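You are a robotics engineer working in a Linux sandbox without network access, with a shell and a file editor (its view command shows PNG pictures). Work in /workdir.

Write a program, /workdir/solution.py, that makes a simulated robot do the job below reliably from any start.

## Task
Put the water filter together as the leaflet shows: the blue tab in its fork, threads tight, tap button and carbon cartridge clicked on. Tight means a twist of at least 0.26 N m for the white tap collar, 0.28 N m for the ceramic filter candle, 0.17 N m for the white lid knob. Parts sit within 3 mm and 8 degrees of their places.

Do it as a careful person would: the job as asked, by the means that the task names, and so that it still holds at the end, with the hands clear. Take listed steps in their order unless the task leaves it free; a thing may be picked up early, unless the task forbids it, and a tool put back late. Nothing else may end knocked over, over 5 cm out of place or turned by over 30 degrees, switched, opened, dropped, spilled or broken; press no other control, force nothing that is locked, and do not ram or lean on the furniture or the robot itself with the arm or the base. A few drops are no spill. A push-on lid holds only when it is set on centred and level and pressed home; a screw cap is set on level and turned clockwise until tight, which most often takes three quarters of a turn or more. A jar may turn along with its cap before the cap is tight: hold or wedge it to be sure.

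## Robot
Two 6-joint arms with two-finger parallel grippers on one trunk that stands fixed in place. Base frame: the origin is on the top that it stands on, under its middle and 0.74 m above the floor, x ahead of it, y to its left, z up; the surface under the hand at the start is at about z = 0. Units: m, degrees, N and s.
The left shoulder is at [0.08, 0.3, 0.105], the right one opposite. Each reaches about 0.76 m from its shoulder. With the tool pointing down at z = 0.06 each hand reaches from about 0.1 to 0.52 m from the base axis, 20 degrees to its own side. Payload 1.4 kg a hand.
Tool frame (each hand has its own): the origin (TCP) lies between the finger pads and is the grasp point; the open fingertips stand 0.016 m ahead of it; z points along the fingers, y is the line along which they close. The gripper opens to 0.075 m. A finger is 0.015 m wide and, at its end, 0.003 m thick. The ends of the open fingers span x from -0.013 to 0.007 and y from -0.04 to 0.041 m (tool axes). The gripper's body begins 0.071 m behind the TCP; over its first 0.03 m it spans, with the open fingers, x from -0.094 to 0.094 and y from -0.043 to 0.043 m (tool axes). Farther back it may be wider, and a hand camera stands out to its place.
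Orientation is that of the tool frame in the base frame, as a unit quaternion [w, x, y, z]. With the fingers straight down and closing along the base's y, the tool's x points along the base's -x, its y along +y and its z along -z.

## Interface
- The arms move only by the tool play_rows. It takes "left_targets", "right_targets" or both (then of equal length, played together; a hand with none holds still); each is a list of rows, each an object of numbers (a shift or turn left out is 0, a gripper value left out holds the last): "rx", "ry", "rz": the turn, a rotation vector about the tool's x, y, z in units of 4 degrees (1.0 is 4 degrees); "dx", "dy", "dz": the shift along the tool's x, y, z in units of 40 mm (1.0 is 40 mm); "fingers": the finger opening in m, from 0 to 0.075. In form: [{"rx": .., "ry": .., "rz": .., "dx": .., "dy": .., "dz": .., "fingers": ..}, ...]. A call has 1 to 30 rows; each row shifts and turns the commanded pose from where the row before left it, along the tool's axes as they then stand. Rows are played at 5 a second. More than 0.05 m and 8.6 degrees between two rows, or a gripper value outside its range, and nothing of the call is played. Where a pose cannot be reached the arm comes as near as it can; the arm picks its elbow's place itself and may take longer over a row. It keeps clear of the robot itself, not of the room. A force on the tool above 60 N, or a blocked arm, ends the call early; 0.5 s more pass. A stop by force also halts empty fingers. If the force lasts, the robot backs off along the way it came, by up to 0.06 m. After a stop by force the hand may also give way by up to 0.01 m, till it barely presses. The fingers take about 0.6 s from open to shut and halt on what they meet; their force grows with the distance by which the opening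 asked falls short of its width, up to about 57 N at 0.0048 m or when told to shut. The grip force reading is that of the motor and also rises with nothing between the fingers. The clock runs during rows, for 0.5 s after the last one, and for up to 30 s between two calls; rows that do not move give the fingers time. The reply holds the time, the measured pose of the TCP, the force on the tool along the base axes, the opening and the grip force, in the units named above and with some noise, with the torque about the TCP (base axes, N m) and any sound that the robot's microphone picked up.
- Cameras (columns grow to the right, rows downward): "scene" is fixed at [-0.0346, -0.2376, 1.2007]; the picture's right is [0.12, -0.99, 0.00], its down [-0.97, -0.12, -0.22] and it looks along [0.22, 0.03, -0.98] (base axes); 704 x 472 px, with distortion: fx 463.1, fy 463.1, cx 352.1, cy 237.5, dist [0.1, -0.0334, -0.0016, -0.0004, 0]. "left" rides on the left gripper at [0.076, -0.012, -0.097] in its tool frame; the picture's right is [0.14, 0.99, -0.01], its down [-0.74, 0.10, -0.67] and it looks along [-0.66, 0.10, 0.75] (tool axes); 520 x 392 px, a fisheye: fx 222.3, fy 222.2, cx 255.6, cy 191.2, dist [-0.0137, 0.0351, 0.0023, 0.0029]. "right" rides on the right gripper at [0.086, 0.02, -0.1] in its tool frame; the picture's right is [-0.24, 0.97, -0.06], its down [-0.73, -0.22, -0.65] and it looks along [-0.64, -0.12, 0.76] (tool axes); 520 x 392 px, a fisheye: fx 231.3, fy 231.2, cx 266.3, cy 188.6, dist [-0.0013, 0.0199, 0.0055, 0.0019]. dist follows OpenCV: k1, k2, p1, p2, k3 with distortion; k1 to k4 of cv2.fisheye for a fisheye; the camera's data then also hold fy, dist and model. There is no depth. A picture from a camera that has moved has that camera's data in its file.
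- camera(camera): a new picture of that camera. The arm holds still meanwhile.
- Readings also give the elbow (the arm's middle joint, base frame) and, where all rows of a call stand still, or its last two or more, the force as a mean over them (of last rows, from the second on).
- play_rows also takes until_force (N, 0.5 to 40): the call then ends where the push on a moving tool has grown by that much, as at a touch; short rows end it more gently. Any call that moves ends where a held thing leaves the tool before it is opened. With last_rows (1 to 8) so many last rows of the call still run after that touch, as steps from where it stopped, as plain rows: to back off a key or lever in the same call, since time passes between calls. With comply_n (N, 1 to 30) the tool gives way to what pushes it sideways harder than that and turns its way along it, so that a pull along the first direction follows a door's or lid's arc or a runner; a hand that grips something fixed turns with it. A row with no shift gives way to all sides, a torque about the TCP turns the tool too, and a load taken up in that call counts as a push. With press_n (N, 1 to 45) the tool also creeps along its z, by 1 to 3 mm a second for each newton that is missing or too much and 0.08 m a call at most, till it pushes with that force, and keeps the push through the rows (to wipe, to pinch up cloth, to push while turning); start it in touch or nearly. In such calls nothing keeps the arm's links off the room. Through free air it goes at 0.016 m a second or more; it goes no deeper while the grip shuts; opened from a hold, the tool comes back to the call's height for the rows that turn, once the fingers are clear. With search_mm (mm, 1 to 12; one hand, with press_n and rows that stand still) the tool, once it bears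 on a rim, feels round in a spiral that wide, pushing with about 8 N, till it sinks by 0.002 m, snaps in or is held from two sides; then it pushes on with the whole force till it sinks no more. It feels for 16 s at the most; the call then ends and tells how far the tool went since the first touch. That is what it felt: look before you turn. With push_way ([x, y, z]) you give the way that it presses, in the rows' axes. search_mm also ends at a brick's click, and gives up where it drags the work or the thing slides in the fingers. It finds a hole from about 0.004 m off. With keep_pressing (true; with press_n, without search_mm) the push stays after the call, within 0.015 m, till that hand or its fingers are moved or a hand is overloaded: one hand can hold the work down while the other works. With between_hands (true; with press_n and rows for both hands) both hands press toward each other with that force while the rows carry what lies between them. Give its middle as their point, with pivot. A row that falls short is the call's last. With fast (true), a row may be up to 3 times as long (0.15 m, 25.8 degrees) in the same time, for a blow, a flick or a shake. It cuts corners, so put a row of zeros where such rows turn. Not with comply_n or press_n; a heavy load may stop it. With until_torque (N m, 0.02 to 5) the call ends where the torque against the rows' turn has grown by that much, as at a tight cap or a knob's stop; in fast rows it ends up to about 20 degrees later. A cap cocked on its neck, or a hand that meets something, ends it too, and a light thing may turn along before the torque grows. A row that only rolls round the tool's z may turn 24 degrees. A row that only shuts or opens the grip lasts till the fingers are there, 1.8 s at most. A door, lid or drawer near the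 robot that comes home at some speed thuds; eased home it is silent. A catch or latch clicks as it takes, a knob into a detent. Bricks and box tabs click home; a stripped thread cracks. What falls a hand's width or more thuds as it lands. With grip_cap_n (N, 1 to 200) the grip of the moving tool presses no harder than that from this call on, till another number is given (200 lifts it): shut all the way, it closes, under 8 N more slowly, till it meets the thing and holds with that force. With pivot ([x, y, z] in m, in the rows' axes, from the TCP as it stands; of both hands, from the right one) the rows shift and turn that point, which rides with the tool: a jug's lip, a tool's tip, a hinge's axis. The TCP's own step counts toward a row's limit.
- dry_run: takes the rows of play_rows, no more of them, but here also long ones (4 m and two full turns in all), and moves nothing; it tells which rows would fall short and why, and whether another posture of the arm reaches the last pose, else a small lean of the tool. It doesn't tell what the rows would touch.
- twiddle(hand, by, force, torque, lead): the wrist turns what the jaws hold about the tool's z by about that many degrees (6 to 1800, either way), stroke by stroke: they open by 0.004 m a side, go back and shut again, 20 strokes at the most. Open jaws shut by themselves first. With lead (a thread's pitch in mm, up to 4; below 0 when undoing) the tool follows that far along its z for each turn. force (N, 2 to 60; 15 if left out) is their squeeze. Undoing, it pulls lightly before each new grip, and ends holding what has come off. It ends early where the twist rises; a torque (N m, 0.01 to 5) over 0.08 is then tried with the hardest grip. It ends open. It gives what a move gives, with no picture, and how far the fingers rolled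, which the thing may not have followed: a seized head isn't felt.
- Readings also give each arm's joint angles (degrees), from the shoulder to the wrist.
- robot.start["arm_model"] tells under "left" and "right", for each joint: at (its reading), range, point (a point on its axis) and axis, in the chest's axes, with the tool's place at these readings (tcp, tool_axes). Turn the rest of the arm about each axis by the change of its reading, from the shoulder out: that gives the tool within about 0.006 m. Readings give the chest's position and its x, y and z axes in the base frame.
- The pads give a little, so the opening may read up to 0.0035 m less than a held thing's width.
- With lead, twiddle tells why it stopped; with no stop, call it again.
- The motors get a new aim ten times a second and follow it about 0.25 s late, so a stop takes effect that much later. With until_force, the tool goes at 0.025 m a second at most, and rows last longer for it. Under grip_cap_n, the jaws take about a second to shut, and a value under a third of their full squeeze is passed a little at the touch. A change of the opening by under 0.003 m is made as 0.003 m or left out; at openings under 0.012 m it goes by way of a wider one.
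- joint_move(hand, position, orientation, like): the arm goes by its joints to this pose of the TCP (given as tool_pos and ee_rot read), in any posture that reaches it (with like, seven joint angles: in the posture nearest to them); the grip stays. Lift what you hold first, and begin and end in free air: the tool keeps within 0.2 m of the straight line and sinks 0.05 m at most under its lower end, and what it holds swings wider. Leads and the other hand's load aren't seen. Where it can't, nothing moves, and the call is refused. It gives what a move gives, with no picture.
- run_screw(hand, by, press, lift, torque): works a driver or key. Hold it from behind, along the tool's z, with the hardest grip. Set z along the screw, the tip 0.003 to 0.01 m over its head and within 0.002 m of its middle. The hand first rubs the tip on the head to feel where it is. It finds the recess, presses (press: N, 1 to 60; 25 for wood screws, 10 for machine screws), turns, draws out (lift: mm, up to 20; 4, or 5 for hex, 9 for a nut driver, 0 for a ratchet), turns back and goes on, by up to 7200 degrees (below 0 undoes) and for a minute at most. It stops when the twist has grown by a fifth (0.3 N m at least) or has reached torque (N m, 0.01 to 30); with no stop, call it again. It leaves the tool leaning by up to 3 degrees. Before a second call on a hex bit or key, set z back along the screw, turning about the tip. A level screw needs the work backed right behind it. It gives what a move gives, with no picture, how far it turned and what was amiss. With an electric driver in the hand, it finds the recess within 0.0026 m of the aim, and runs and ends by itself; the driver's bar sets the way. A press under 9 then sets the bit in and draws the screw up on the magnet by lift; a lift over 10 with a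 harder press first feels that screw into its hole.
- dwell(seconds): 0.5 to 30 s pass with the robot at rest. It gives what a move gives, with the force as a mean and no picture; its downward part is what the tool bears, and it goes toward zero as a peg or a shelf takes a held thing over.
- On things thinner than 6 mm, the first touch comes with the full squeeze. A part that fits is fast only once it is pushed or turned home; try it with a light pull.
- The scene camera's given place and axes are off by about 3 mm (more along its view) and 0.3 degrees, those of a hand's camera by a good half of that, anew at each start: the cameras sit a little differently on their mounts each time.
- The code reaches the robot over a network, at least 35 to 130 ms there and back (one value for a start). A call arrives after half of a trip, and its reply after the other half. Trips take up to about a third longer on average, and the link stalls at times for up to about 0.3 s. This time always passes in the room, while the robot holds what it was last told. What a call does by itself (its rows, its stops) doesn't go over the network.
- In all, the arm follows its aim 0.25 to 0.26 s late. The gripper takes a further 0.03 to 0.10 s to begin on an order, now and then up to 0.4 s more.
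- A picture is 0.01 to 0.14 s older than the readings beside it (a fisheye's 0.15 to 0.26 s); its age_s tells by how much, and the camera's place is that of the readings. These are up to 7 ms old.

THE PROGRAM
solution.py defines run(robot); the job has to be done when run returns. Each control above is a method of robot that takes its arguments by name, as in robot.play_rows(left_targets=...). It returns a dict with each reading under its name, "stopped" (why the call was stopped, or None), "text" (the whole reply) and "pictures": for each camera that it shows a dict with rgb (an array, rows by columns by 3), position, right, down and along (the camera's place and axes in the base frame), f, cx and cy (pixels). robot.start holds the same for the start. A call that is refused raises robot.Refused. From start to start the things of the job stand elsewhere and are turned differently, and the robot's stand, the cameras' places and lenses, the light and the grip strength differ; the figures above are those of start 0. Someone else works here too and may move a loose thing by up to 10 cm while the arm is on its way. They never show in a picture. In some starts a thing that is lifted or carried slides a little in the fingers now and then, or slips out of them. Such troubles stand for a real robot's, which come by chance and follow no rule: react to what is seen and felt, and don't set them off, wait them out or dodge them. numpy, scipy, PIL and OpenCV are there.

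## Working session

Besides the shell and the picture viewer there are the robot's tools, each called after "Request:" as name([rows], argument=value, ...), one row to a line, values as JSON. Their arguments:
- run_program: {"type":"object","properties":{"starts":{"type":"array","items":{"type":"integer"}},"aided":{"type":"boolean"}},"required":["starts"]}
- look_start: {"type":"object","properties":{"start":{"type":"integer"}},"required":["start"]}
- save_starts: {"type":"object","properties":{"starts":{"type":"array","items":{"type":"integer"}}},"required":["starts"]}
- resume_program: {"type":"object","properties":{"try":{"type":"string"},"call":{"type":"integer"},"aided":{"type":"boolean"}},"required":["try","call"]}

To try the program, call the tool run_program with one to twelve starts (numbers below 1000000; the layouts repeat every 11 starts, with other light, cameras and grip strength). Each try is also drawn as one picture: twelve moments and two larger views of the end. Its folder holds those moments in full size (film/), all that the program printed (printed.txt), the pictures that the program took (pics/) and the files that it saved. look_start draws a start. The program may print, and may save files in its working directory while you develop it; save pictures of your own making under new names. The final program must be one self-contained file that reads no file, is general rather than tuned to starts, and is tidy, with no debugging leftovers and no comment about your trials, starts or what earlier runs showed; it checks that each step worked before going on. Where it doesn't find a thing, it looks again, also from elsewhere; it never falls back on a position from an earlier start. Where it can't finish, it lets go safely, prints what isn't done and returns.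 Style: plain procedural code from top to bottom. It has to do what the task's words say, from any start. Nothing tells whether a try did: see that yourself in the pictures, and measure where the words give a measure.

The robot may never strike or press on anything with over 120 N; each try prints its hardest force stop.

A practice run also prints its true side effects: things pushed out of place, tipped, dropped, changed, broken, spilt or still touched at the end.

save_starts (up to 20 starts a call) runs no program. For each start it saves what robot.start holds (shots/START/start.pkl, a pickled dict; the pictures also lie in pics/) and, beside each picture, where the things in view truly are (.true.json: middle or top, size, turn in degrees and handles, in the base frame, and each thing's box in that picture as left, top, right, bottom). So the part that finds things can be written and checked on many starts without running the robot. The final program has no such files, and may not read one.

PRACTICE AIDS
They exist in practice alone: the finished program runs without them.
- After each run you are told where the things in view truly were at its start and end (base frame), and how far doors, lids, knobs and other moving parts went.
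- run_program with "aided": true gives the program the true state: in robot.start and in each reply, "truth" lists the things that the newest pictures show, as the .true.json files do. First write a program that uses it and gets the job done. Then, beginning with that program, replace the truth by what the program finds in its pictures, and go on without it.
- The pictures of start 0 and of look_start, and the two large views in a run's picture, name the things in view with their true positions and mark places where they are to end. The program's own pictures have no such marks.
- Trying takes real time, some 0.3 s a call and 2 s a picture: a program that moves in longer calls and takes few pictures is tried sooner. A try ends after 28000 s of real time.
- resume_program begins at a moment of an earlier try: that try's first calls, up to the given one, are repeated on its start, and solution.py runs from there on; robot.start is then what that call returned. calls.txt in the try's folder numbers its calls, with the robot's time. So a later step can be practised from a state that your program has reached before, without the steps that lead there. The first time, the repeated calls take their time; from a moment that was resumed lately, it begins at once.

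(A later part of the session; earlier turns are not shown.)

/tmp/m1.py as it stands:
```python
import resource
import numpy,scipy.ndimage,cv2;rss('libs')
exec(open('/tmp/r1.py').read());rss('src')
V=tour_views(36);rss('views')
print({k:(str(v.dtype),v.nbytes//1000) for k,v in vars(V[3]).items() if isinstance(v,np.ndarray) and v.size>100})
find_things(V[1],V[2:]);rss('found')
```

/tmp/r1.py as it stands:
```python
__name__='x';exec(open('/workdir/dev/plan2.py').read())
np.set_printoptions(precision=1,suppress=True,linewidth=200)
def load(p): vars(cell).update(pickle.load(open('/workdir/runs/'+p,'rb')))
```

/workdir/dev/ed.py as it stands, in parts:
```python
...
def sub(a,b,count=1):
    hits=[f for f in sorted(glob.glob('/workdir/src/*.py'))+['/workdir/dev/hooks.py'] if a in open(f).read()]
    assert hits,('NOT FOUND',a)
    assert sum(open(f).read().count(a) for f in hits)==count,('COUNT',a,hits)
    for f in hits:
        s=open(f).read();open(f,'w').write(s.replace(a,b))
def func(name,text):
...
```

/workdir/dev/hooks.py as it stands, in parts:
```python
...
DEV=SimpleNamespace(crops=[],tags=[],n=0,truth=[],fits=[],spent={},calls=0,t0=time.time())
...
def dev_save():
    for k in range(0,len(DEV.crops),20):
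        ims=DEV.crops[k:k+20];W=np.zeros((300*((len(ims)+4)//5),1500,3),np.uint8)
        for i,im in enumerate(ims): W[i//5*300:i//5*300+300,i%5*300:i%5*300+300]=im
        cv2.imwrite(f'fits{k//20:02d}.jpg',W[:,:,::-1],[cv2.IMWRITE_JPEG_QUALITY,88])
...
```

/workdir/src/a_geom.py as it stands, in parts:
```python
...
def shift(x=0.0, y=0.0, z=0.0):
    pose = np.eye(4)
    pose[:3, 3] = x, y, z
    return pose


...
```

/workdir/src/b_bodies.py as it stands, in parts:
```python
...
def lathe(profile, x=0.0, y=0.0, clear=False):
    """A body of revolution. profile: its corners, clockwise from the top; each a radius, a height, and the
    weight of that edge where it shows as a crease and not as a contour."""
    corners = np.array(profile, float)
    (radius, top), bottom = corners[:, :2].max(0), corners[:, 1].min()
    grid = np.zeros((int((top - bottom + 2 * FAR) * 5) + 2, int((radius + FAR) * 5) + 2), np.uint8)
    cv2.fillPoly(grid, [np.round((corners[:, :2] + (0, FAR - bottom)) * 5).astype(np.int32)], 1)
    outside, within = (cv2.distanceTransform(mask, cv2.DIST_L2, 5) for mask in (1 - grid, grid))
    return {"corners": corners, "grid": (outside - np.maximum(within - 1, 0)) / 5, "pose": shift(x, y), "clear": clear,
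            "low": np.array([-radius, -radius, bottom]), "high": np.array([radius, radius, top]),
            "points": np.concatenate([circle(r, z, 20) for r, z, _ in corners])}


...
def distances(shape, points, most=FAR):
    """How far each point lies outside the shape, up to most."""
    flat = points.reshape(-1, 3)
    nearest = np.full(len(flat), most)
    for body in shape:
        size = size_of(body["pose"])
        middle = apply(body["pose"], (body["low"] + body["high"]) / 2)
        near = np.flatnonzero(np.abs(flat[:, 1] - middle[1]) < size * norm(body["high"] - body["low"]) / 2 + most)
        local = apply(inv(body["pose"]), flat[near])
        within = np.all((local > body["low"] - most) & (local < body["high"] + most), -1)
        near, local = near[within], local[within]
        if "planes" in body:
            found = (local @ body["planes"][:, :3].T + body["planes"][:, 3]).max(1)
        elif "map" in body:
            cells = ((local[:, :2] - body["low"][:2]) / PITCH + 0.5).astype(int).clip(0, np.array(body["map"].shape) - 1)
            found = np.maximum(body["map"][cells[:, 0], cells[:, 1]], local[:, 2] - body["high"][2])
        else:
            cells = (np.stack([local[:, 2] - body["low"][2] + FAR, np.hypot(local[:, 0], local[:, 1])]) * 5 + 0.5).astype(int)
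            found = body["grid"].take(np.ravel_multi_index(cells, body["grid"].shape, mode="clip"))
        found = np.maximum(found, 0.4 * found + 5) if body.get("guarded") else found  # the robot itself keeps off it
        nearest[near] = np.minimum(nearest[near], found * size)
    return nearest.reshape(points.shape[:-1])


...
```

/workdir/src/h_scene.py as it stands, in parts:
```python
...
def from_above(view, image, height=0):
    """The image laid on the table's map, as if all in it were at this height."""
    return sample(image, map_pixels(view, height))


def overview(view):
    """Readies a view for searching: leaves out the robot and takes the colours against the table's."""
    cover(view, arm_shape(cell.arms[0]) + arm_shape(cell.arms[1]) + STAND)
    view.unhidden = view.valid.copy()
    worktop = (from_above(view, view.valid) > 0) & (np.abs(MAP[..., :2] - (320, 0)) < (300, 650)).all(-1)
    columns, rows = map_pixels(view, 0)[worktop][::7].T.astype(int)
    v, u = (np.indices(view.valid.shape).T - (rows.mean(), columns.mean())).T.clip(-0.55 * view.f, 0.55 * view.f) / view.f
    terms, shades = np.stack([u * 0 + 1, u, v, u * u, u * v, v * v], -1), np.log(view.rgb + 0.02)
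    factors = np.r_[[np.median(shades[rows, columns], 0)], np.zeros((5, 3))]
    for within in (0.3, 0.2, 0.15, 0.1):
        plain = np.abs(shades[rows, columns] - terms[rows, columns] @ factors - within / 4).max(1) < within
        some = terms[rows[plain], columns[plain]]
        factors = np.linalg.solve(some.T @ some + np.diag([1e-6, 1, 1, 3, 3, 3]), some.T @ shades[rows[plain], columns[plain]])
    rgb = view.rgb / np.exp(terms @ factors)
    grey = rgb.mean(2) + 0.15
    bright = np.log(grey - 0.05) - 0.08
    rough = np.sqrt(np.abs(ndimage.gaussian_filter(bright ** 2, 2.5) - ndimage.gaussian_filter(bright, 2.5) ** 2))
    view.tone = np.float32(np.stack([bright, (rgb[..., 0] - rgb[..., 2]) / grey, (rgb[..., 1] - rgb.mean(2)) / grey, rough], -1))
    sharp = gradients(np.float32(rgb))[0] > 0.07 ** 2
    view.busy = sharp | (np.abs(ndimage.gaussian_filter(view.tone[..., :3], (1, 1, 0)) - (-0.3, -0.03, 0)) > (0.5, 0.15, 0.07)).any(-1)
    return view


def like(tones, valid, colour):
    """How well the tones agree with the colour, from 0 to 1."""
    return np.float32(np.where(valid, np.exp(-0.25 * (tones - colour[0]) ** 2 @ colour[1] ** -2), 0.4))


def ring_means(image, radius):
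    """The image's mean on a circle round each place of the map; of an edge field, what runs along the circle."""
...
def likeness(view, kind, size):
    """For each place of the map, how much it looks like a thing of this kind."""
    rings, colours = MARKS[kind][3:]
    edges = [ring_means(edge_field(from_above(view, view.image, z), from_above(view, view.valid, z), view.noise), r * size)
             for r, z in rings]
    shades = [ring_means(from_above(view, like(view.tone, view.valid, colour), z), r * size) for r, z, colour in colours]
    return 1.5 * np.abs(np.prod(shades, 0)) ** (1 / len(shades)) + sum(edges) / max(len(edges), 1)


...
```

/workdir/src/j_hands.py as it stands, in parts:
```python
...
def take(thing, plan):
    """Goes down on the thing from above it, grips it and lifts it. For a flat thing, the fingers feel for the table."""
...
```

```bash
cd /workdir && cat src/k_build.py src/z_run.py; cat dev/hooks.py exp/full.py
```

```text
# ---------------------------------------------------------------- building the filter

# the twist that is tight, the push while tightening, and the degrees after which the thread must have run out
TWISTS = {"collar": (0.26, 9, 1200), "candle": (0.28, 24, 1200), "knob": (0.17, 18, 1900)}
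WIDE, CLICKING = ("deck", "tank", "lid"), ("button", "carbon")
CLICKS = (20, 28, 35, 42, 47.5)
# the opening of the fingers that push a part home, and the forces
PUSHES = {"button": (6, CLICKS), "carbon": (6, CLICKS), "seal": (22.6, (8, 11, 15, 20, 26)), "spindle": (0, (6,)),
          "mineral": (6, (10, 18, 28, 40)), "washer": (18, (7, 12)), "sleeve": (40, (6, 9))}


def seated(arm, seat):
    """The tool's pose with its load in the seat."""
    return cell.base.pose @ seat @ inv(arm.load.hold)


def load_offset(arm, seat, joints=None):
    """How the load stands off the seat: a shift and a turn in the seat's axes."""
    return offset_of(inv(cell.base.pose @ seat) @ true_tool(arm, joints) @ arm.load.hold)


def off_seat(view, seat):
    """How the load stands off the seat in this view."""
    if not check_hold(view):
        raise Trouble(f"the {view.arm.load.kind} does not show in the fingers")
    return load_offset(view.arm, seat)


def align(arm, seat, height):
    """Brings the load to this height above the seat, by eye. A small part in a leaning hand slides ahead
    when it lands, so it is brought in a little short."""
    bottom = (true_tool(arm) @ arm.load.hold)[:3, 3]
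    giving = true_tool(arm, arm.joints - strain(arm, arm.joints, bottom, -5 * UP)) @ arm.load.hold
    slide = (inv(cell.base.pose @ seat)[:3, :3] @ (giving[:3, 3] - bottom))[:2]
    seat = seat @ shift(*-0.3 * slide * max(1 - 6 / norm(slide), 0) * (arm.load.kind in TWISTS))
    for count, gain in enumerate((1, 1, 0.6, 0.5)):
        off = off_seat(see_base(arm), seat)
        if norm(off[3:5]) > 6 and merits(arm, seated(arm, seat)[None], (height, height + 9), arm.opening, obstacles()) == -np.inf:
            raise Trouble(f"the {arm.load.kind} has slid too far in the fingers")
        if count and norm(off[:2]) < 0.7 and norm(off[3:]) < 1 and (arm.load.kind != "deck" or abs(off[5]) < 0.3):
            break
        hop(arm, shift(z=height + 3 * (count == 0)) @ seated(arm, seat @ shift(*off[:2] * (1 - gain))))


def goes_in(offs):
    """For offsets from a seat (x, y, turn): the chances that the part's rim, and that the deck's tab, go in."""
    return expit(5 - 4.5 * norm(offs[..., :2])), expit(5 - 4.5 * np.abs(offs[..., 1] + 1.7 * offs[..., 2]))


def felt_side(arm, seat, free_force, free_torque):
    """Toward which side a wide load is off, by where it bears on the rim: a vector in the seat's axes."""
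    lever = (true_tool(arm) - true_tool(arm) @ arm.load.hold)[:3, 3]
    force = arm.force - free_force
    bears = np.cross(UP, 1000 * (arm.torque - free_torque) + np.cross(lever, force)) / max(force[2], 2)
    side = (inv(cell.base.pose @ seat)[:3, :3] @ bears)[:2] / max(norm(bears), 60)
    return side * (-1 if arm.load.kind == "tank" else 1)


def peck(arm, seat):
    """Sets the load down again and again, each time where it is likeliest to go in, till it does."""
    kind, spec = arm.load.kind, PARTS[arm.load.kind]
    counts, leeway = np.array([1, 1, kind == "deck"]), 4 if kind in TWISTS or kind in CLICKING else 7
    errors = cell.rng.standard_t(4, (2000, 3)) * (1.0, 1.0, 0.5) * counts  # that the eye may make
    belief = np.ones(len(errors))
    for _ in range(16):
        before, free = arm.joints, (arm.force, arm.torque)
        if lower(arm, seated(arm, seat)) < 0.75 * spec.caught * cell.size and norm(load_offset(arm, seat)[:2]) < 0.7 * leeway:
            return
        side, view = felt_side(arm, seat, *free) * (kind in WIDE), snap(arm)
        locate(view, cell.base)
        off = off_seat(view, seat)
        if off[2] < spec.caught and norm(off[:2]) < leeway:
            return
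        if off[2] < min(spec.caught, spec.rim - spec.seat - 7):
            raise Trouble(f"the {kind} slid past its place")
        place, rests = cell.base.pose @ seat, off[[0, 1, 5]] * counts
        landed = load_offset(arm, seat, before)[[0, 1, 5]] * counts
        offs = np.linspace(landed, rests, 7)[1:, None] + errors
        rim, tab = goes_in(offs)
        belief *= 1.15 - (rim * tab ** counts[2]).max(0)
        belief *= np.exp(2 * ((1 - rim[-1]) * (offs[-1, :, :2] @ side) / norm(offs[-1, :, :2]) + counts[2] * rim[-1] * side[0]))
        aims = -cell.rng.choice(errors, 300, p=belief / belief.sum())
        rim, tab = goes_in(aims[:, None] + errors)
        x, y, turn = aims[((rim * tab ** counts[2]) @ belief).argmax()] - (0.7 * landed + 0.3 * rests)
        hop(arm, place @ shift(x, y, 7) @ spin("z", turn) @ inv(place) @ true_tool(arm))
    arm.shunned.append((arm.joints, 20, 10))
    raise Trouble(f"the {kind} does not go into its place")


def put_in(arm, seat):
    """Lowers the load into its place, as far as it goes with a light push."""
    spec = PARTS[arm.load.kind]
    height = (spec.rim - spec.seat) * cell.size + 4
    travel(arm, shift(z=height + 9) @ seated(arm, seat))
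    if arm.load.kind == "tank":  # it passes the candles with room to spare, and the deck shows only from lower down
        check_hold(snap(arm))
        settle(arm, shift(z=height + 9) @ seated(arm, seat), 2)
        height = 10
        if press(arm, 4, 30) < 65:
            raise Lost("the tank does not pass the candles")
    align(arm, seat, height)
    if arm.load.kind != "seal":
        return peck(arm, seat)
    lower(arm, seated(arm, seat), 2)  # it is squashed in the fingers, so it is laid on top of the neck and let spring back
    play(arm, [row(fingers=opening) for opening in np.arange(arm.opening, 31 * cell.size, 3.1)[1:] for _ in range(2)])


def fingertips(seat):
    """A function that gives the tool's pose with its fingertips at a height above the seat."""
    return lambda turn, tilt, height=0: (cell.base.pose @ seat @ spin("z", turn) @ shift(z=height) @ grow(1 / cell.size)
                                         @ spin("y", -tilt) @ DOWN @ shift(-5.5, 0, -16))


def start_seal(seat):
    """Works the seal onto the top of the tap's neck. The tap's body is as wide as the seal, so fingers that shut
    on it bring the seal to the middle. Then they press it level with the neck's top."""
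    tips, wide = fingertips(seat), PARTS["seal"].width * cell.size + 8
    arm, tilt, turn, stroke = best_hand(tips, (8, 14, 20, 28), (-6, 15, 36), wide, True)
    turns = turn - np.linspace(0, min(stroke, 100), 3)
    park(other(arm))
    travel(arm, tips(turn, tilt, 36), wide)
    if askew(seat_fit(see_base(arm), "seal", seat)):
        return
    for turn in turns:
        move(arm, tips(turn, tilt, -6) @ shift(3), 8)
        play(arm, [row(fingers=0)] * 3 + [row(fingers=wide)] * 2, grip_cap_n=5)
    for turn in turns[::-2]:
        rise(arm, tips(turn, tilt, 34)[2, 3] - true_tool(arm)[2, 3])
        move(arm, tips(turn, tilt, 34))
        set_fingers(arm, 19 * cell.size, 3, grip_cap_n=200)
        if askew(seat_fit(see_base(arm), "seal", seat)):
            break
        hop(arm, tips(turn, tilt, 28))
        lower(arm, tips(turn, tilt, 16), 4)
    rise(arm, 20)


def push_home(kind, seat):
    """Pushes the part down with the fingertips, harder and harder; one that clicks on, till it clicks. Gives the arm."""
    opening, forces = PUSHES[kind]
    tips, start = fingertips(seat @ shift(z=SHAPES[kind][0]["high"][2])), PARTS[kind].caught + 4
    arm, tilt, turn, _ = best_hand(tips, (8, 14, 20, 28, 36, 44), (0, start + 12), opening + 3, False)
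    park(other(arm))
    travel(arm, tips(turn, tilt, start + 12))
    if askew(seat_fit(see_base(arm), kind, seat)):
        return arm
    set_fingers(arm, opening * cell.size, 3, grip_cap_n=200)
    settle(arm, tips(turn, tilt, start), 0.4)
    inward = -apply(cell.base.pose, seat[:3, 3] * (1, 1, 0)) + cell.base.pose[:3, 3]
    if lower(arm, tips(turn, tilt), 5) > 8 and kind == "seal":  # a fingertip rests on the neck
        play(arm, [row(fingers=arm.opening + 3.1)] * 12, press_n=4, push_way=push_way(arm))
        lower(arm, tips(turn, tilt), 5)
    for force in forces:
        bear(arm, apply(true_tool(arm), (5.5, 0, 16)), force, [0] * 5, inward / 650 - UP)
        if clicked() or kind not in CLICKING and true_tool(arm)[2, 3] < tips(turn, tilt, 1)[2, 3]:
            break
    rise(arm, HOVER)
    set_fingers(arm, 45, 2)
    return arm


def clicked():
    return "snap" in cell.heard or "click" in cell.heard


def twist(arm, kind, seat, degrees, firmly=False):
    """Turns the part in the fingers clockwise, by this much at most. Tells whether it is tight now.
    For the last bit, or all the way if firmly, the hand bears down hard, so that nothing turns along."""
    tight, hard_push, _ = TWISTS[kind]
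    start, push = true_tool(arm), hard_push if firmly else 7
    centre = np.r_[apply(cell.base.pose, seat[:3, 3])[:2], apply(start, (0, 0, 8))[2]]
    bear(arm, centre, push, [0])
    if not bear(arm, centre, push, np.linspace(0, -degrees, int(degrees / 7.5) + 2)[1:], until_torque=0.55 * tight):
        return False
    for count in range(20):
        felt = (arm.torque + np.cross(true_tool(arm)[:3, 3] - centre, arm.force) / 1000)[2]
        wanting = 1.4 * tight + 0.05 - felt
        if count and wanting < 0:
            return True
        if -offset_of(true_tool(arm) @ inv(start))[5] > degrees - 4 or count > 3 and felt < 0.6 * tight:
            break
        push = hard_push + 2 * np.clip(count - 2, 0, 3) * (kind != "collar")
        bear(arm, centre, float(push), [-np.clip(1 + 10 * wanting, 1.5, 3.5) * (count > 0)] * 3)
    return False


def wall_grasp(arm, around):
    """The arm's best pinch on the base's wall, well clear of the shape around: its turn, tilt and way; or None."""
    options = [(tilt, way) for tilt in PARTS["base's wall"].tilts for way in (0, 180)]
    tools = np.array([grasp_of("base's wall", cell.base.pose, TURNS, tilt, way) for tilt, way in options])
    merit = merits(arm, tools, (0, HOVER), 30, obstacles() + around)
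    merit += 0.05 * norm(tools[..., :3, 3] - apply(cell.base.pose, (0, TAP_Y, 0)))
    i, j = np.unravel_index(merit.argmax(), merit.shape)
    return (TURNS[j], *options[i]) if merit.max() > 12 else None


def hold_base(arm, around):
    """The arm holds the base by its wall, so that it cannot swing round its tap."""
    if not (pinch := wall_grasp(arm, around)):
        return park(arm)
    if not arm.calibrated:
        calibrate(arm)
    travel(arm, shift(z=HOVER) @ grasp_of("base's wall", cell.base.pose, *pinch), 30)
    see_base(arm)
    move(arm, shift(z=HOVER * 0.8) @ grasp_of("base's wall", cell.base.pose, *pinch))
    settle(arm, grasp_of("base's wall", cell.base.pose, *pinch), 1)
    grip(arm, "base's wall")


def screw(kind, seat):
    """Screws the part down, stroke by stroke, till it is tight. Gives the arm."""
    name = "candle's top" if kind == "candle" else kind
    width = PARTS[name].width * cell.size

    def grasp(turn, tilt, height=3):
        return grasp_of(name, cell.base.pose @ seat @ shift(z=height), turn, tilt)

    arm, tilt, turn, stroke = best_hand(grasp, PARTS[name].tilts, (0, 20), width + 14, True)
    if kind == "collar":
        postures = joints_for(arm, np.concatenate([grasp(turn - np.linspace(0, stroke, 4), tilt, lift) for lift in (3, HOVER)]))
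        hold_base(other(arm), sum((arm_shape(arm, joints) for joints in postures), []))
    else:
        park(other(arm))
    travel(arm, grasp(turn, tilt, 30), width + 14)
    before, height = cell.base.pose, 5
    for done in np.arange(0, TWISTS[kind][2] + 900, stroke):
        loosen(BASE, (1, 1, 1))
        off = seat_fit(see_base(arm), kind, seat)
        height = height if off is None else np.clip(off[2] - 2, 3, 12)
        dragged = -offset_of(inv(before) @ cell.base.pose)[5]
        if dragged > 40:
            break
        rows = rows_through(arm, joints_for(arm, line(true_tool(arm), grasp(turn, tilt, height), 8.0)))
        play(arm, rows + [row(), row(fingers=width - 8)], grip_cap_n=200)
        if not width - 5 < arm.opening < width + 4:
            raise Trouble(f"the fingers missed the {kind}")
        if twist(arm, kind, seat, stroke, dragged > 8 or done > TWISTS[kind][2]):
            for hand in (arm, other(arm)) if kind == "collar" else (arm,):
                let_go(hand)
            return arm
        rows, arm.strain = easing(arm) + [row(fingers=width + 14)], 0.0
        back = offset_of(grasp(turn, tilt) @ inv(true_tool(arm)))[5]
        turns = np.linspace(turn - back, turn, int(abs(back) / 14) + 2)[1:]
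        play(arm, rows + rows_through(arm, joints_for(arm, grasp(turns, tilt, height + 1)), pace=1.8), fast=True)
    rise(arm, HOVER)
    raise Trouble(f"the {kind} does not get tight")


def present(view, kind, found, screen):
    """Whether a fit on the filter is borne out: by its colour, or because the edges that the part would hide don't show."""
    if PARTS[kind].flat:
        return coloured(view, kind, found.pose, screen)
    edges = visible_edges(view, cell.built, cell.base.pose, screen)
    behind = hidden(placed(SHAPES[kind], found.pose), apply(cell.base.pose, edges[0]), view.pose[:3, 3])
    return found.score > agreement(view, [each[behind] for each in edges], cell.base.pose) + 0.08


def seat_fit(view, kind, seat):
    """How far the part sits off its seat, as a shift and a turn; None if it shows neither there nor stuck above it."""
    screen, best, most = screen_for(view, cell.base) + placed(cell.built, cell.base.pose), None, LEAST
    spread = np.array([1.0, 1.0, 3, 1.5, 1.5, 3 if kind == "deck" else 0.01] if kind in WIDE else [0.7, 0.7, 4, 3, 3, 0.01])
    guesses = [shift(z=height) for height in np.arange(0, PARTS[kind].caught + 3, 9)]
    guesses += [spin("z", turn) @ shift(4.5, 0, 13) @ spin("y", 48) @ spin("z", -turn) for turn in TURNS[::4] if kind == "seal"]
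    for number, guess in enumerate(guesses):
        found = fit(view, SHAPES[kind], cell.base.pose @ seat @ guess, spread * (2, 2, 1, 3, 3, 1) ** np.sign(number), screen)
        off, merit = offset_of(inv(cell.base.pose @ seat) @ found.pose), found.score - 0.08 * (number > 0)
        if merit > most and off[2] > -6 and present(view, kind, found, screen):
            best, most = off, merit
    return best


def seat_check(arm, kind, seat):
    loosen(BASE, (1.5, 1.5, 1))
    view = snap(arm)
    locate(view, cell.base)
    return seat_fit(view, kind, seat)


def askew(off):
    return off is not None and norm(off[3:5]) > 28


def sits(off):
    """A part that is all the way down cannot lean much, whatever it seems to do."""
    return off is not None and abs(off[2]) < 2.4 and norm(off[3:5]) < (7 if off[2] > 0.5 else 11)


def inspect(kind, seat, arm=None):
    """Looks how the part sits: from where this arm is, and unless it sits well, from two other sides."""
    tips = fingertips(seat @ shift(z=SHAPES[kind][0]["high"][2] + PARTS[kind].caught + 14))
< truncated lines 293-316 >
...off[:2]) @ spin("z", off[5])
        cell.base.pose, cell.built = cell.base.pose @ play_in_seat, placed(cell.built, inv(play_in_seat))
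    cell.covered = len(cell.built) if kind in ("deck", "lid") else cell.covered
    cell.built = cell.built + placed(SHAPES[kind], seat)
    cell.fitted, cell.loose = cell.fitted + [kind], None
    show_on_filter()


def place(kind, seat):
    """Brings a part to its seat and lets go of it, after a first stroke if it is one to screw on. Gives the arm."""
    plan = fetch(kind, cell.base.pose @ seat)
    arm, cell.heard = plan.arm, ""
    loosen(BASE, (0.4, 0.4, 0.15))
    put_in(arm, seat @ spin("z", plan.put * (kind != "deck")))
    cell.things.remove(arm.load)
    cell.loose, arm.load = arm.load, None
    cell.loose.fast = twist(arm, kind, seat, plan.stroke) if kind in TWISTS else kind in CLICKING and clicked()
    show_on_filter(kind, seat)
    let_go(arm)
    return arm


def take_off(seat, off):
    """Takes a part that sits badly off the filter again."""
    thing = cell.loose
    thing.pose, thing.fast = cell.base.pose @ seat @ nudge([*off[:3], *off[3:] * 42 / max(norm(off[3:]), 42)]), False
    show_on_filter()
    plan = planner(thing, thing.pose, cell.base.pose @ seat, True)(thing.pose)
    if plan and thing.kind not in TWISTS:
        park(other(plan.arm))
        travel(plan.arm, shift(z=HOVER) @ grasp_of(thing.kind, thing.pose, plan.pick, plan.tilt, plan.way), open_width(thing.kind))
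        take(thing, plan)
        cell.things.append(thing)
        cell.loose = None


def fasten(kind, seat, arm):
    """Screws or clicks the part on, or pushes it down if it sticks, and checks that it sits in its place."""
    thing, clicks = cell.loose, kind in CLICKING
    for count in range(3):
        if kind in TWISTS and not thing.fast:
            arm, thing.fast = screw(kind, seat), True
        elif kind in PUSHES and not thing.fast and (count or clicks or kind == "seal"):
            if kind == "seal":
                start_seal(seat)
            arm, thing.fast = push_home(kind, seat), clicks and clicked()
        off = inspect(kind, seat, arm)
        if thing.fast and (off is None or off[2] < 4) or sits(off) and (not clicks or count == 2):
            return add_to_filter(kind, seat, off)
        if off is None:
            raise Lost(f"the {kind} does not show in its place")
        if kind not in PUSHES or askew(off):
            break
    take_off(seat, off)
    raise Trouble(f"the {kind} did not sit well")


# ---------------------------------------------------------------- the job

ATTEMPTS = 8
STEPS = [(kind, stud) for kind in PARTS if kind in MARKS for stud in range(MARKS[kind][0])]


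def begin(robot):
    set_up(robot)
    cell.clutter = [box((-100, 900), (-1200, 1200), (-10, 130)), box((600, 900), (-1200, 1200), (0, 400))]
    for arm in cell.arms:
        rise(arm, 50)
    survey()
    if not cell.base:
        raise Trouble("the filter's base is not to be seen")
    cell.table_top = table_top()
    cell.studs = sorted(STUDS, key=lambda stud: -sum(norm(apply(cell.base.pose, (*stud, 0)) - arm.foot[:3, 3]) for arm in cell.arms))


def put_aside(arm):
    """Sets the load down on the bare table."""
    thing = arm.load
    turns = np.zeros(1) if lies(thing.pose) or thing.kind == "deck" else TURNS
    for pose in free_places(thing):
        merit = merits(arm, pose @ spin("z", turns) @ inv(thing.hold), (0, HOVER), arm.opening + 13, obstacles())
        if merit.max() > 8:
            return set_down(arm, pose, turns[merit.argmax()])
    raise Trouble(f"there is no room to set the {thing.kind} down")


def lift_hands():
    """Opens the hands that hold nothing, and lifts both clear."""
    for arm in cell.arms:
        if not holds(arm):
            set_fingers(arm, arm.opening + 13, 3)
        rise(arm, min(130 if arm.load else 60, max(340 - true_tool(arm)[2, 3], 30)))


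def find_again(kinds):
    """Looks over the table, and searches for a part of each of these kinds if one is missing."""
    scene = survey()
    for kind in kinds:
        if cell.base and missing(kind):
            search(kind, scene)
            cell.mistaken, cell.toppled = [], cell.toppled - {kind}


def recover(kind):
    """After a mishap: lifts the hands clear, finds what has gone astray and sets down what a hand still holds."""
    lift_hands()
    find_again([kind] * (not cell.loose))
    for arm in cell.arms:
        if arm.load:
            put_aside(arm)


def do_step(kind, stud):
    """Fits one part, with some more tries if anything goes wrong."""
    seat = seat_of(kind, stud)
    for attempt in range(ATTEMPTS):
        try:
            if attempt:
                recover(kind)
            if not cell.base:
                raise Lost("the filter's base is not to be seen")
            if cell.loose and inspect(kind, seat) is None:
                find_again([kind])
                cell.loose = cell.loose if missing(kind) else None
            show_on_filter(cell.loose and kind, seat)
            return fasten(kind, seat, None if cell.loose else place(kind, seat))
        except Trouble as trouble:
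            print(f"{kind}: {trouble}")
    raise Trouble(f"the {kind} could not be fitted")


def finish():
    """Sets down what a hand still holds and takes both hands away."""
    lift_hands()
    for arm in cell.arms:
        if arm.load:
            put_aside(arm)
        park(arm)


def run(robot):
    try:
        begin(robot)
        for kind, stud in STEPS:
            do_step(kind, stud)
        print("The filter is put together.")
    except Trouble as trouble:
        print(f"Stopped: {trouble}. Not done:", ", ".join(kind for kind, _ in STEPS[len(cell.fitted):]))
    try:
        finish()
    except Trouble as trouble:
        print(f"The hands stay where they are: {trouble}")


# ================================================================ DEV HOOKS
import pickle,json,sys,time
np.set_printoptions(precision=1,suppress=True,linewidth=200)
NAMES={'filter base':'base','red tap seal':'seal','tap spindle':'spindle','mineral stone cartridge':'mineral','candle deck':'deck','black rubber washer':'washer','blue mesh sleeve':'sleeve','clear upper tank':'tank','blue filter lid':'lid','white tap collar':'collar','blue tap button':'button','black carbon cartridge':'carbon','ceramic filter candle':'candle','white lid knob':'knob'}
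DEV=SimpleNamespace(crops=[],tags=[],n=0,truth=[],fits=[],spent={},calls=0,t0=time.time())
def P(*a):
    print(f"[{DEV.calls}|{cell.reply.get('time_s',0):.0f}]",*[round(x,2) if isinstance(x,(float,np.floating)) else x for x in a])
def dev_crop(v,items,size=300,margin=12):
    px=[project(v,Q,e[0],e[1])[0] for Q,e in items if len(e[0])] or [np.zeros((1,2))];al=np.concatenate(px);al=al[sample(v.valid,al[None])[0]>0]
    if len(al)<3: al=np.array([[0,0],v.valid.shape[::-1]])
    c=(al.max(0)+al.min(0))/2;r=(al.max(0)-al.min(0)).max()/2+margin;z=size/2/r
    M=np.array([[-z,0,z*c[0]+size/2],[0,-z,z*c[1]+size/2]]) if v.model=='fisheye' else np.array([[z,0,-z*c[0]+size/2],[0,z,-z*c[1]+size/2]])
    im=cv2.warpAffine(np.clip(v.rgb*190,0,255).astype(np.uint8),M,(size,size),flags=cv2.INTER_CUBIC)
    for p in px:
        for u in p@M[:,:2].T+M[:,2]: cv2.circle(im,tuple(np.round(np.clip(u,-999,999)*8).astype(int).tolist()),6,(255,0,0),-1,cv2.LINE_AA,3)
    return im
_fit=fit
def fit(view,shape,pose,spread,screen):
    f=_fit(view,shape,pose,spread,screen)
    if view.model=='fisheye' and not hasattr(view,'tone'):
        who=sys._getframe(1).f_code.co_name
        im=dev_crop(view,[(f.pose,visible_edges(view,shape,f.pose,screen))])
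        cv2.putText(im,f"{len(DEV.crops)} c{DEV.calls} {who[:8]} {f.score:.2f} v{norm(f.values):.1f}",(2,12),0,0.42,(255,255,0),1)
        DEV.crops.append(im)
        DEV.fits.append(dict(call=DEV.calls,pic=DEV.n,cam=view.pose.copy(),shape=shape,pose=pose,spread=spread,screen=screen,found=f,who=sys._getframe(2).f_code.co_name if who=='best_fit' else who,truth=DEV.truth))
    return f
def dev_save():
    for k in range(0,len(DEV.crops),20):
        ims=DEV.crops[k:k+20];W=np.zeros((300*((len(ims)+4)//5),1500,3),np.uint8)
        for i,im in enumerate(ims): W[i//5*300:i//5*300+300,i%5*300:i%5*300+300]=im
        cv2.imwrite(f'fits{k//20:02d}.jpg',W[:,:,::-1],[cv2.IMWRITE_JPEG_QUALITY,88])
class Spy:
    def __init__(s,r): s.r=r;s.start=r.start;s.Refused=r.Refused;DEV.truth=r.start.get('truth',[])
    def __getattr__(s,k):
        def call(**kw):
            DEV.calls+=1;t=time.time();t1=cell.reply['time_s'] if hasattr(cell,'reply') else 0;out=getattr(s.r,k)(**kw)
            key=k+('+press' if 'press_n' in kw else '')+('+load' if any(a.load for a in cell.arms) and k!='camera' else '');e=DEV.spent.setdefault(key,[0,0,0]);e[0]+=1;e[1]+=time.time()-t;e[2]+=out.get('time_s',t1)-t1
            if out.get('truth'): DEV.truth=out['truth']
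            DEV.n+=k=='camera'
            odd=[l for l in out['text'].split('\n') if l.strip() and not l.startswith(('time_s','left_','right_','left joints','right joints','chest ','stops so','every row'))]
            odd+=[f'{q}={out[q]}' for q in out if q not in('stopped','text','truth','pictures') and not q.startswith(('time_s','left','right','chest ','stop','every row'))]
            if k!='camera' and (odd or out['stopped']): P('  >>',(' | '.join(odd) or out['stopped']).replace("; the commanded pose now lies on the row's line, as far along as the tool got",'')[:330])
            return out
        return call
def truth(kind):
    return [(np.array(t['centre'])*1000,t['tilt'],t['yaw'],t['foot_top_z']) for t in DEV.truth if NAMES.get(t['name'])==kind]
def the(kind): return [t for t in cell.things if t.kind==kind][0]
def keep(name='state.pkl',**more):
    pickle.dump({k:v for k,v in vars(cell).items() if k not in('robot','reply')}|{'dev':dict(calls=DEV.calls,truth=DEV.truth,**more)},open(f'{name}','wb'));P('KEPT',name)
def restore(robot,path):
    vars(cell).update(pickle.load(open('/workdir/runs/'+path,'rb')));[vars(t).setdefault('cover',[]) for t in cell.things+[cell.loose] if t];cell.rng=np.random.default_rng(0);cell.robot=robot;note(robot.start);DEV.calls=cell.dev['calls'];DEV.truth=DEV.truth or cell.dev['truth'];return cell.dev
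def brief(x):
    if isinstance(x,SimpleNamespace):
        if getattr(x,'pose',0) is None: return x.kind
        if hasattr(x,'merit'): return f'plan({x.arm.name} w{x.way} t{x.tilt:.0f} {x.pick:.0f}>{x.put:.0f} s{x.stroke} m{x.merit:.0f})'
        if hasattr(x,'score'): return f'fit({x.score:.2f} v{norm(x.values):.1f} l{lean(x.pose):.0f})'
        if hasattr(x,'kind'): return f'{x.kind}{x.pose[:3,3].round()}'
        return getattr(x,'name','view')
    if isinstance(x,np.ndarray): return str((x[:3,3] if x.shape==(4,4) else x).round(1)) if x.size<17 else 'arr'
    if isinstance(x,(float,np.floating)): return f'{x:.1f}'
    if isinstance(x,(tuple,list)): return '('+' '.join(map(brief,x))+')'
    return 'fn' if callable(x) else str(x)[:30]
def trace(name,extra=None):
    f=globals()[name]
    def g(*a,**k):
        out=f(*a,**k);P(name,*[brief(x) for x in a],*[f'{q}={brief(v)}' for q,v in k.items()],'->',brief(out),*([extra(*a)] if extra else []));return out
    globals()[name]=g
def arm_state(arm,*a): return f'F{arm.force} T{np.round(arm.torque,2).tolist()} o{arm.opening:.1f} z{true_tool(arm)[2,3]:.1f}'
def base_truth():
    t=truth('base')
    if not t: return ''
    return f'base est {cell.base.pose[:3,3]} {bearing(cell.base.pose[:3,0]):.1f} size {cell.size:.3f} true {t[0][0]} tilt {t[0][1]} yaw {t[0][2]} {t[0][3]}'
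for _n,_e in (('next_carry',None),('look_at',None),('examine',None),('search',lambda k,p:f'{[(brief(t),round(lean(t.pose))) for t in cell.things if t.kind==k]} true {truth(k)}'),('wall_grasp',None),('best_drag',None),('drag',lambda t:truth(t.kind)),('take_off',None),('go_above',None),('lower',arm_state),('grip',arm_state),('best_hand',None),('seat_check',None),('set_down',None),('calibrate',lambda a:base_truth()),
              ('check_hold',lambda v:f'slid {offset_of(inv(v.arm.load.grasped)@v.arm.load.hold)}'),
              ('survey',lambda *a:f'missing {[k for k in MARKS if missing(k)]}')): trace(_n,_e)
_run=globals().get('run')
def run(robot):
    import traceback
    real=sys.stdout;sys.stdout=open('log.txt','w',buffering=1)
    try: experiment(Spy(robot))
    except Exception as e:
        traceback.print_exc(file=sys.stdout);print(repr(e)[:100],file=real)
    finally:
        pickle.dump(DEV.fits,open('fits.pkl','wb'))
        dev_save();print('real',round(time.time()-DEV.t0),'cpu',round(time.process_time()),{k:[round(x) for x in e] for k,e in DEV.spent.items()})
def steps(first,last):
    for i in range(first,last):
        P('=== STEP',i,STEPS[i]);do_step(*STEPS[i]);P(base_truth(),truth(STEPS[i][0]));keep(f's{i+1}.pkl')
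_place=place
def place(kind,seat):
    out=_place(kind,seat)
    keep(f'p{len(cell.fitted)}.pkl',arm=out.name)
    return out
trace('off_seat');trace('felt_side')
_see_base=see_base
def see_base(arm):
    v=_see_base(arm);fr=sys._getframe(1)
    if fr.f_code.co_name=='screw':
        kind,seat=fr.f_locals['kind'],fr.f_locals['seat']
        f=_fit(v,SHAPES[kind],cell.base.pose@seat,[0.7,0.7,4,3,3,0.01],screen_for(v,cell.base)+placed(cell.built,cell.base.pose))
        P('  part',round(f.score,2),offset_of(inv(cell.base.pose@seat)@f.pose)[:5],'base',cell.base.pose[:3,3],round(bearing(cell.base.pose[:3,0]),1),[(t[0].tolist(),t[2]) for t in truth('deck')+[x for x in truth(kind) if x[0][2]>70]])
    return v
_bear=bear
def bear(arm,point,force,turns,*a,**k):
    t=true_tool(arm);out=_bear(arm,point,force,turns,*a,**k)
    P('  bear',force,round(turns[-1],1),'moved',apply(true_tool(arm)@inv(t),point)-point,offset_of(true_tool(arm)@inv(t))[3:],arm_state(arm),np.round(arm.strain,0) if force>10 else '')
    return out
import os
START=int(os.getcwd().split('start')[-1]) if 'start' in os.getcwd() else -1
for _k,_s in SHAPES.items():
    for _i,_b in enumerate(_s): _b['id']=(_k,_i)
_peck=peck
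def peck(arm,seat):
    _peck(arm,seat)
    P('IN by readings',offset_of(inv(cell.base.pose@seat)@true_tool(arm)@arm.load.hold))
    pass
DEV.more=True
def experiment(robot):
    import traceback
    begin(robot);failed=[]
    for i,(kind,stud) in enumerate(STEPS):
        if kind in('collar','button') and 'spindle' in failed or kind=='button' and 'collar' in failed or kind=='carbon' and 'mineral' in failed: continue
        try: steps(i,i+1)
        except Exception as e:
            failed.append(kind);P('FAILED',kind,repr(e))
            if not isinstance(e,Trouble): traceback.print_exc(file=sys.stdout)
            if kind in WIDE or len(failed)>3: break
            if any(a.load for a in cell.arms): recover(kind)
            else:
                for a in cell.arms: set_fingers(a,60);rise(a,50)
            cell.loose=None;show_on_filter()
    P('END failed',failed)
    for arm in cell.arms: park(arm)
ATTEMPTS=4;DEV.more=False
```

```bash
cd /workdir && sed -n 290,322p src/k_build.py; mkdir -p old/v16 && cp src/*.py old/v16/; cat dev/st.sh dev/tr.sh dev/ed.py
```

```text
def inspect(kind, seat, arm=None):
    """Looks how the part sits: from where this arm is, and unless it sits well, from two other sides."""
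    tips = fingertips(seat @ shift(z=SHAPES[kind][0]["high"][2] + PARTS[kind].caught + 14))
    show_on_filter(kind, seat)
    offs = [seat_check(arm, kind, seat)] if arm else []
    if not any(map(sits, offs)):
        with suppress(Trouble):
            arm, tilt, turn, stroke = best_hand(tips, (20, 32, 44, 56, 68), (0,), 45, True)
            park(other(arm))
            for turn in (turn, turn - stroke):
                travel(arm, tips(turn, tilt), 45)
                offs.append(seat_check(arm, kind, seat))
    offs = [off for off in offs if off is not None]
    return np.median(offs, 0) if offs else None


def show_on_filter(kind=None, seat=None):
    """Gives the filter the shape of what is built, and of a part that rests on it still loose."""
    loose = placed(SHAPES[kind], seat @ shift(z=0 if cell.loose.fast else 3)) if kind else []
    cell.base.shape, cell.base.cover = cell.built + loose, loose * (kind in WIDE)
    cell.base.face = cell.built[cell.covered:] + loose * (kind in TWISTS)


def add_to_filter(kind, seat, off):
    """From now on the part belongs to the filter's shape. What comes on a wide part goes by where that part lies."""
    if kind in WIDE:
        play_in_seat = shift(*off[:2]) @ spin("z", off[5])
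        cell.base.pose, cell.built = cell.base.pose @ play_in_seat, placed(cell.built, inv(play_in_seat))
    cell.covered = len(cell.built) if kind in ("deck", "lid") else cell.covered
    cell.built = cell.built + placed(SHAPES[kind], seat)
    cell.fitted, cell.loose = cell.fitted + [kind], None
    show_on_filter()

#!/bin/bash
# compact log of one step: run step width
/workdir/dev/lg.sh $1 ${3:-150} | awk -v s="=== STEP $2 " 'index($0,"=== STEP"){p=index($0,s)} p'
#!/bin/bash
# troubles only
for r in "$@"; do echo "## $r"; grep -E '^[a-z]+: |FAILED|END|^real|Error|left the tool' /workdir/runs/$r/log.txt | sed -e 's/  */ /g' | cut -c1-130; done
import glob
def sub(a,b,count=1):
    hits=[f for f in sorted(glob.glob('/workdir/src/*.py'))+['/workdir/dev/hooks.py'] if a in open(f).read()]
    assert hits,('NOT FOUND',a)
    assert sum(open(f).read().count(a) for f in hits)==count,('COUNT',a,hits)
    for f in hits:
        s=open(f).read();open(f,'w').write(s.replace(a,b))
def func(name,text):
    import re
    for f in sorted(glob.glob('/workdir/src/*.py')):
        s=open(f).read();m=re.search(r'^def '+name+r'\(.*?(?=\n\n\n\S|\n?\Z)',s,re.S|re.M)
        if m:
            new=s[:m.start()]+text.strip('\n')+s[m.end():] if text.strip() else s[:m.start()].rstrip('\n')+s[m.end():]
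            open(f,'w').write(new);return
    assert 0,('NO FUNC',name)
```

```bash
cd /workdir && ls runs/074_start44/fits*.jpg | wc -l; du -sh runs/074_start44 runs; df -h /workdir | tail -1; python3 - <<'E'
exec(open('/workdir/dev/ed.py').read())
sub('''"grid": (outside - np.maximum(within - 1, 0)) / 5, "pose": shift(x, y), "clear": clear,
            "low"''','''"grid": np.float16((outside - np.maximum(within - 1, 0)) / 5), "pose": shift(x, y),
            "clear": clear, "low"''')
sub('''found = body["grid"].take(np.ravel_multi_index(cells, body["grid"].shape, mode="clip"))''','''found = body["grid"].take(np.ravel_multi_index(cells, body["grid"].shape, mode="clip")).astype(float)''')
func('sample','''
def packed(image):
    """The image in half the memory."""
    return np.int16(np.round(image.clip(-7.9, 7.9) * 4096))


def unpacked(image):
    return image / np.float32(4096) if image.dtype == np.int16 else image


def sample(image, pixels):
    flat = pixels.reshape(-1, pixels.shape[-2], 2).astype(np.float32, copy=False)
    return unpacked(cv2.remap(image, flat, None, cv2.INTER_LINEAR)).reshape(pixels.shape[:-1] + image.shape[2:])
''')
sub('''> (0.5, 0.15, 0.07)).any(-1)
    return view''','''> (0.5, 0.15, 0.07)).any(-1)
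    view.image, view.field, view.tone = map(packed, (view.image, view.field, view.tone))
    view.rgb = None if view.arm else view.rgb
    return view''')
sub('''    shades = [ring_means(from_above(view, like(view.tone, view.valid, colour), z), r * size) for r, z, colour in colours]''','''    shades = [ring_means(from_above(view, like(unpacked(view.tone), view.valid, colour), z), r * size) for r, z, colour in colours]''')
# dev: flush crops
sub('''        DEV.crops.append(im)
''','''        DEV.crops.append(im)
        if len(DEV.crops)%20==0: dev_save()
''')
sub('''    for k in range(0,len(DEV.crops),20):
        ims=DEV.crops[k:k+20];W''','''    for k in range(0,len(DEV.crops),20):
        if DEV.crops[k] is None: continue
        ims=DEV.crops[k:k+20];DEV.crops[k:k+20]=[None]*len(ims);W''')
E
cat dev/mk.sh; head -30 dev/plan2.py; timeout 500 python3 /tmp/m1.py
```

```text
47
2.0G	runs/074_start44
43G	runs
/dev/vda        252G   50G   32G  61% /
#!/bin/bash
cd /workdir && cat src/*.py dev/hooks.py "$1" > solution.py && python3 -m py_compile solution.py && echo built
# plans the whole job on the surveyed tours (cells cached in dev/cells/tourN.pkl)
exec(open('/workdir/dev/tour.py').read());exec(open('/workdir/src/z_run.py').read())
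import os
cell.rng=np.random.default_rng(0)
def surveyed(n):
    f=f'/workdir/dev/cells/tour{n}.pkl'
    if not os.path.exists(f):
        V=tour_views(n);find_things(V[1],V[2:]);pickle.dump({k:v for k,v in vars(cell).items() if k not in('robot','reply')},open(f,'wb'))
    vars(cell).update(pickle.load(open(f,'rb')));cell.table_top=table_top();[setattr(t,'shape',SHAPES[t.kind]) for t in cell.things];cell.studs = sorted(STUDS, key=lambda stud: -sum(norm(apply(cell.base.pose, (*stud, 0)) - arm.foot[:3, 3]) for arm in cell.arms))
def tag(p): return f'{p.arm.name[0]}{p.merit:.0f}t{p.tilt:.0f}'+(f'/{p.stroke:.0f}' if p.stroke else '')
if __name__=='__main__':
  for n in map(int,sys.argv[1:]):
    surveyed(n);out=[];t0=time.time();miss=[k for k in MARKS if missing(k)]
    for kind,stud in STEPS:
        seat=seat_of(kind,stud);loose=[t for t in cell.things if t.kind==kind];o='none'
        if loose:
            o=''
            while True:
                t,p,stop=next_carry(kind,cell.base.pose@seat)
                if not p: o+='FAIL'+str(t.pose[:2,3].round());break
                o+=tag(p)
                if stop is None: break
                o+=f'({t.kind[:3]}{t.pose[0,3]:.0f},{t.pose[1,3]:.0f})>';t.pose=stop;t.stopovers+=1
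            cell.things.remove(t)
        add_to_filter(kind,seat,np.zeros(6));out.append(kind[:3]+':'+o)
    print(n,miss,cell.base.pose[:2,3].round(),round(bearing(cell.base.pose[:3,0])),f'{time.time()-t0:.0f}s',' '.join(o for o in out if '>' in o or 'FAIL' in o or 'none' in o or int(re.findall(r'-?\d+',o)[0])<16),flush=True)
libs 74 74 1
src 121 127 1
views 329 329 4
{'valid': ('uint8', 203), 'image': ('int16', 1630), 'field': ('int16', 815), 'unhidden': ('uint8', 203), 'tone': ('int16', 1630), 'busy': ('bool', 203)}
found 356 376 159
```

```bash
cd /workdir && du -sm runs/* | sort -n | tail -25 | tr '\n' ' '; ls -laS runs/074_start44 | head -8; du -sm runs/074_start44/pics; grep -n "runs/" dev/*.py | cut -c1-170 | head -20
```

```text
357	runs/042_start3 525	runs/042_start5 726	runs/042_start6 792	runs/057_start2 951	runs/057_start3 1040	runs/057_start4 1107	runs/057_start0 1626	runs/070_start25 1676	runs/074_start46 1710	runs/071_start26 1718	runs/071_start28 1818	runs/074_start39 1911	runs/072_start39 1940	runs/071_start22 1944	runs/074_start42 1997	runs/074_start44 2005	runs/070_start24 2008	runs/071_start27 2010	runs/072_start37 2012	runs/070_start21 2017	runs/070_start30 2017	runs/074_start45 2022	runs/074_start52 2037	runs/072_start47 2040	runs/074_start49 total 1986856
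-rw-r--r--   1 agent agent 52108792 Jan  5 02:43 s1.pkl
-rw-r--r--   1 agent agent 52108789 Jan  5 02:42 p0.pkl
-rw-r--r--   1 agent agent 52108245 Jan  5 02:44 s2.pkl
-rw-r--r--   1 agent agent 52108243 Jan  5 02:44 p1.pkl
-rw-r--r--   1 agent agent 52107706 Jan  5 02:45 p2.pkl
-rw-r--r--   1 agent agent 52107703 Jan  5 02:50 s3.pkl
-rw-r--r--   1 agent agent 52107163 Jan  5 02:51 s4.pkl
53	runs/074_start44/pics
dev/ex.py:6:def pics(r): return sorted(glob.glob(f'/workdir/runs/{r}/pics/*.png'),key=lambda p:int(os.path.basename(p).split('_')[0]))
dev/ex.py:10:    state(r+'/'+os.path.basename(sorted(glob.glob(f'/workdir/runs/{r}/s*.pkl'))[0]));PP=[p for p in pics(r) if '/000_' not in p];done={}
dev/ex.py:11:    for f in pickle.load(open(f'/workdir/runs/{r}/fits.pkl','rb')):
dev/fv.py:6:    F=pickle.load(open(f'/workdir/runs/{r}/fits.pkl','rb'))
dev/fv.py:9:            W=cv2.imread(f'/workdir/runs/{r}/fits{i//20:02d}.jpg');k=i%20;ims.append(W[k//5*300:k//5*300+300,k%5*300:k%5*300+300])
dev/hooks.py:55:    vars(cell).update(pickle.load(open('/workdir/runs/'+path,'rb')));[vars(t).setdefault('cover',[]) for t in cell.things+[cell.loose] if t];cell.rng=np.r
dev/lib.py:18:    if r not in _PICS: _PICS[r]=sorted(glob.glob(f'/workdir/runs/{r}/pics/*.png'),key=lambda p:int(p.split('/')[-1].split('_')[0]))
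dev/lib.py:22:def fits_of(r): return pickle.load(open(f'/workdir/runs/{r}/fits.pkl','rb'))
dev/lib.py:27:RUNS=[p.split('/')[-2] for p in sorted(glob.glob('/workdir/runs/07*/fits.pkl'))]
dev/lp.py:6:    S=sorted(glob.glob(f'/workdir/runs/{r}/pics/*scene.png'),key=lambda p:int(os.path.basename(p).split('_')[0]))
dev/map.py:2:def state(p): load(0);vars(cell).update(pickle.load(open('/workdir/runs/'+p,'rb')))
dev/pk.py:10:    L=open(f'/workdir/runs/{r}/log.txt').read().split('\n')
dev/pv.py:4:F=pickle.load(open(f'/workdir/runs/{r}/fits.pkl','rb'));PP=[p for p in pics(r) if '/000_' not in p];I=[];done=set()
dev/pv2.py:5:    fs=sorted(f for f in glob.glob(f'/workdir/runs/{r}/pics/*.png') if 'scene' not in f)[-n:]
dev/scn.py:7:    S=pickle.load(open(f'/workdir/runs/022_start{n}/survey.pkl','rb'));set_up(SimpleNamespace(start=S['start']));return S
dev/sf.py:4:    F=pickle.load(open(f'/workdir/runs/{r}/fits.pkl','rb'));PP=[p for p in pics(r) if '/000_' not in p]
dev/sf.py:32:    state(r+'/'+os.path.basename(sorted(glob.glob(f'/workdir/runs/{r}/s*.pkl'))[0]))
dev/shp.py:29:    F=pickle.load(open(f'/workdir/runs/{run}/fits.pkl','rb'));pics=[p for p in sorted(glob.glob(f'/workdir/runs/{run}/pics/*.png'),key=lambda p:int(os.path.
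dev/sp.py:3:    state(r+'/'+os.path.basename(sorted(glob.glob(f'/workdir/runs/{r}/s*.pkl'))[0]))
dev/sp.py:4:    F=pickle.load(open(f'/workdir/runs/{r}/fits.pkl','rb'));PP=[p for p in pics(r) if '/000_' not in p]
```

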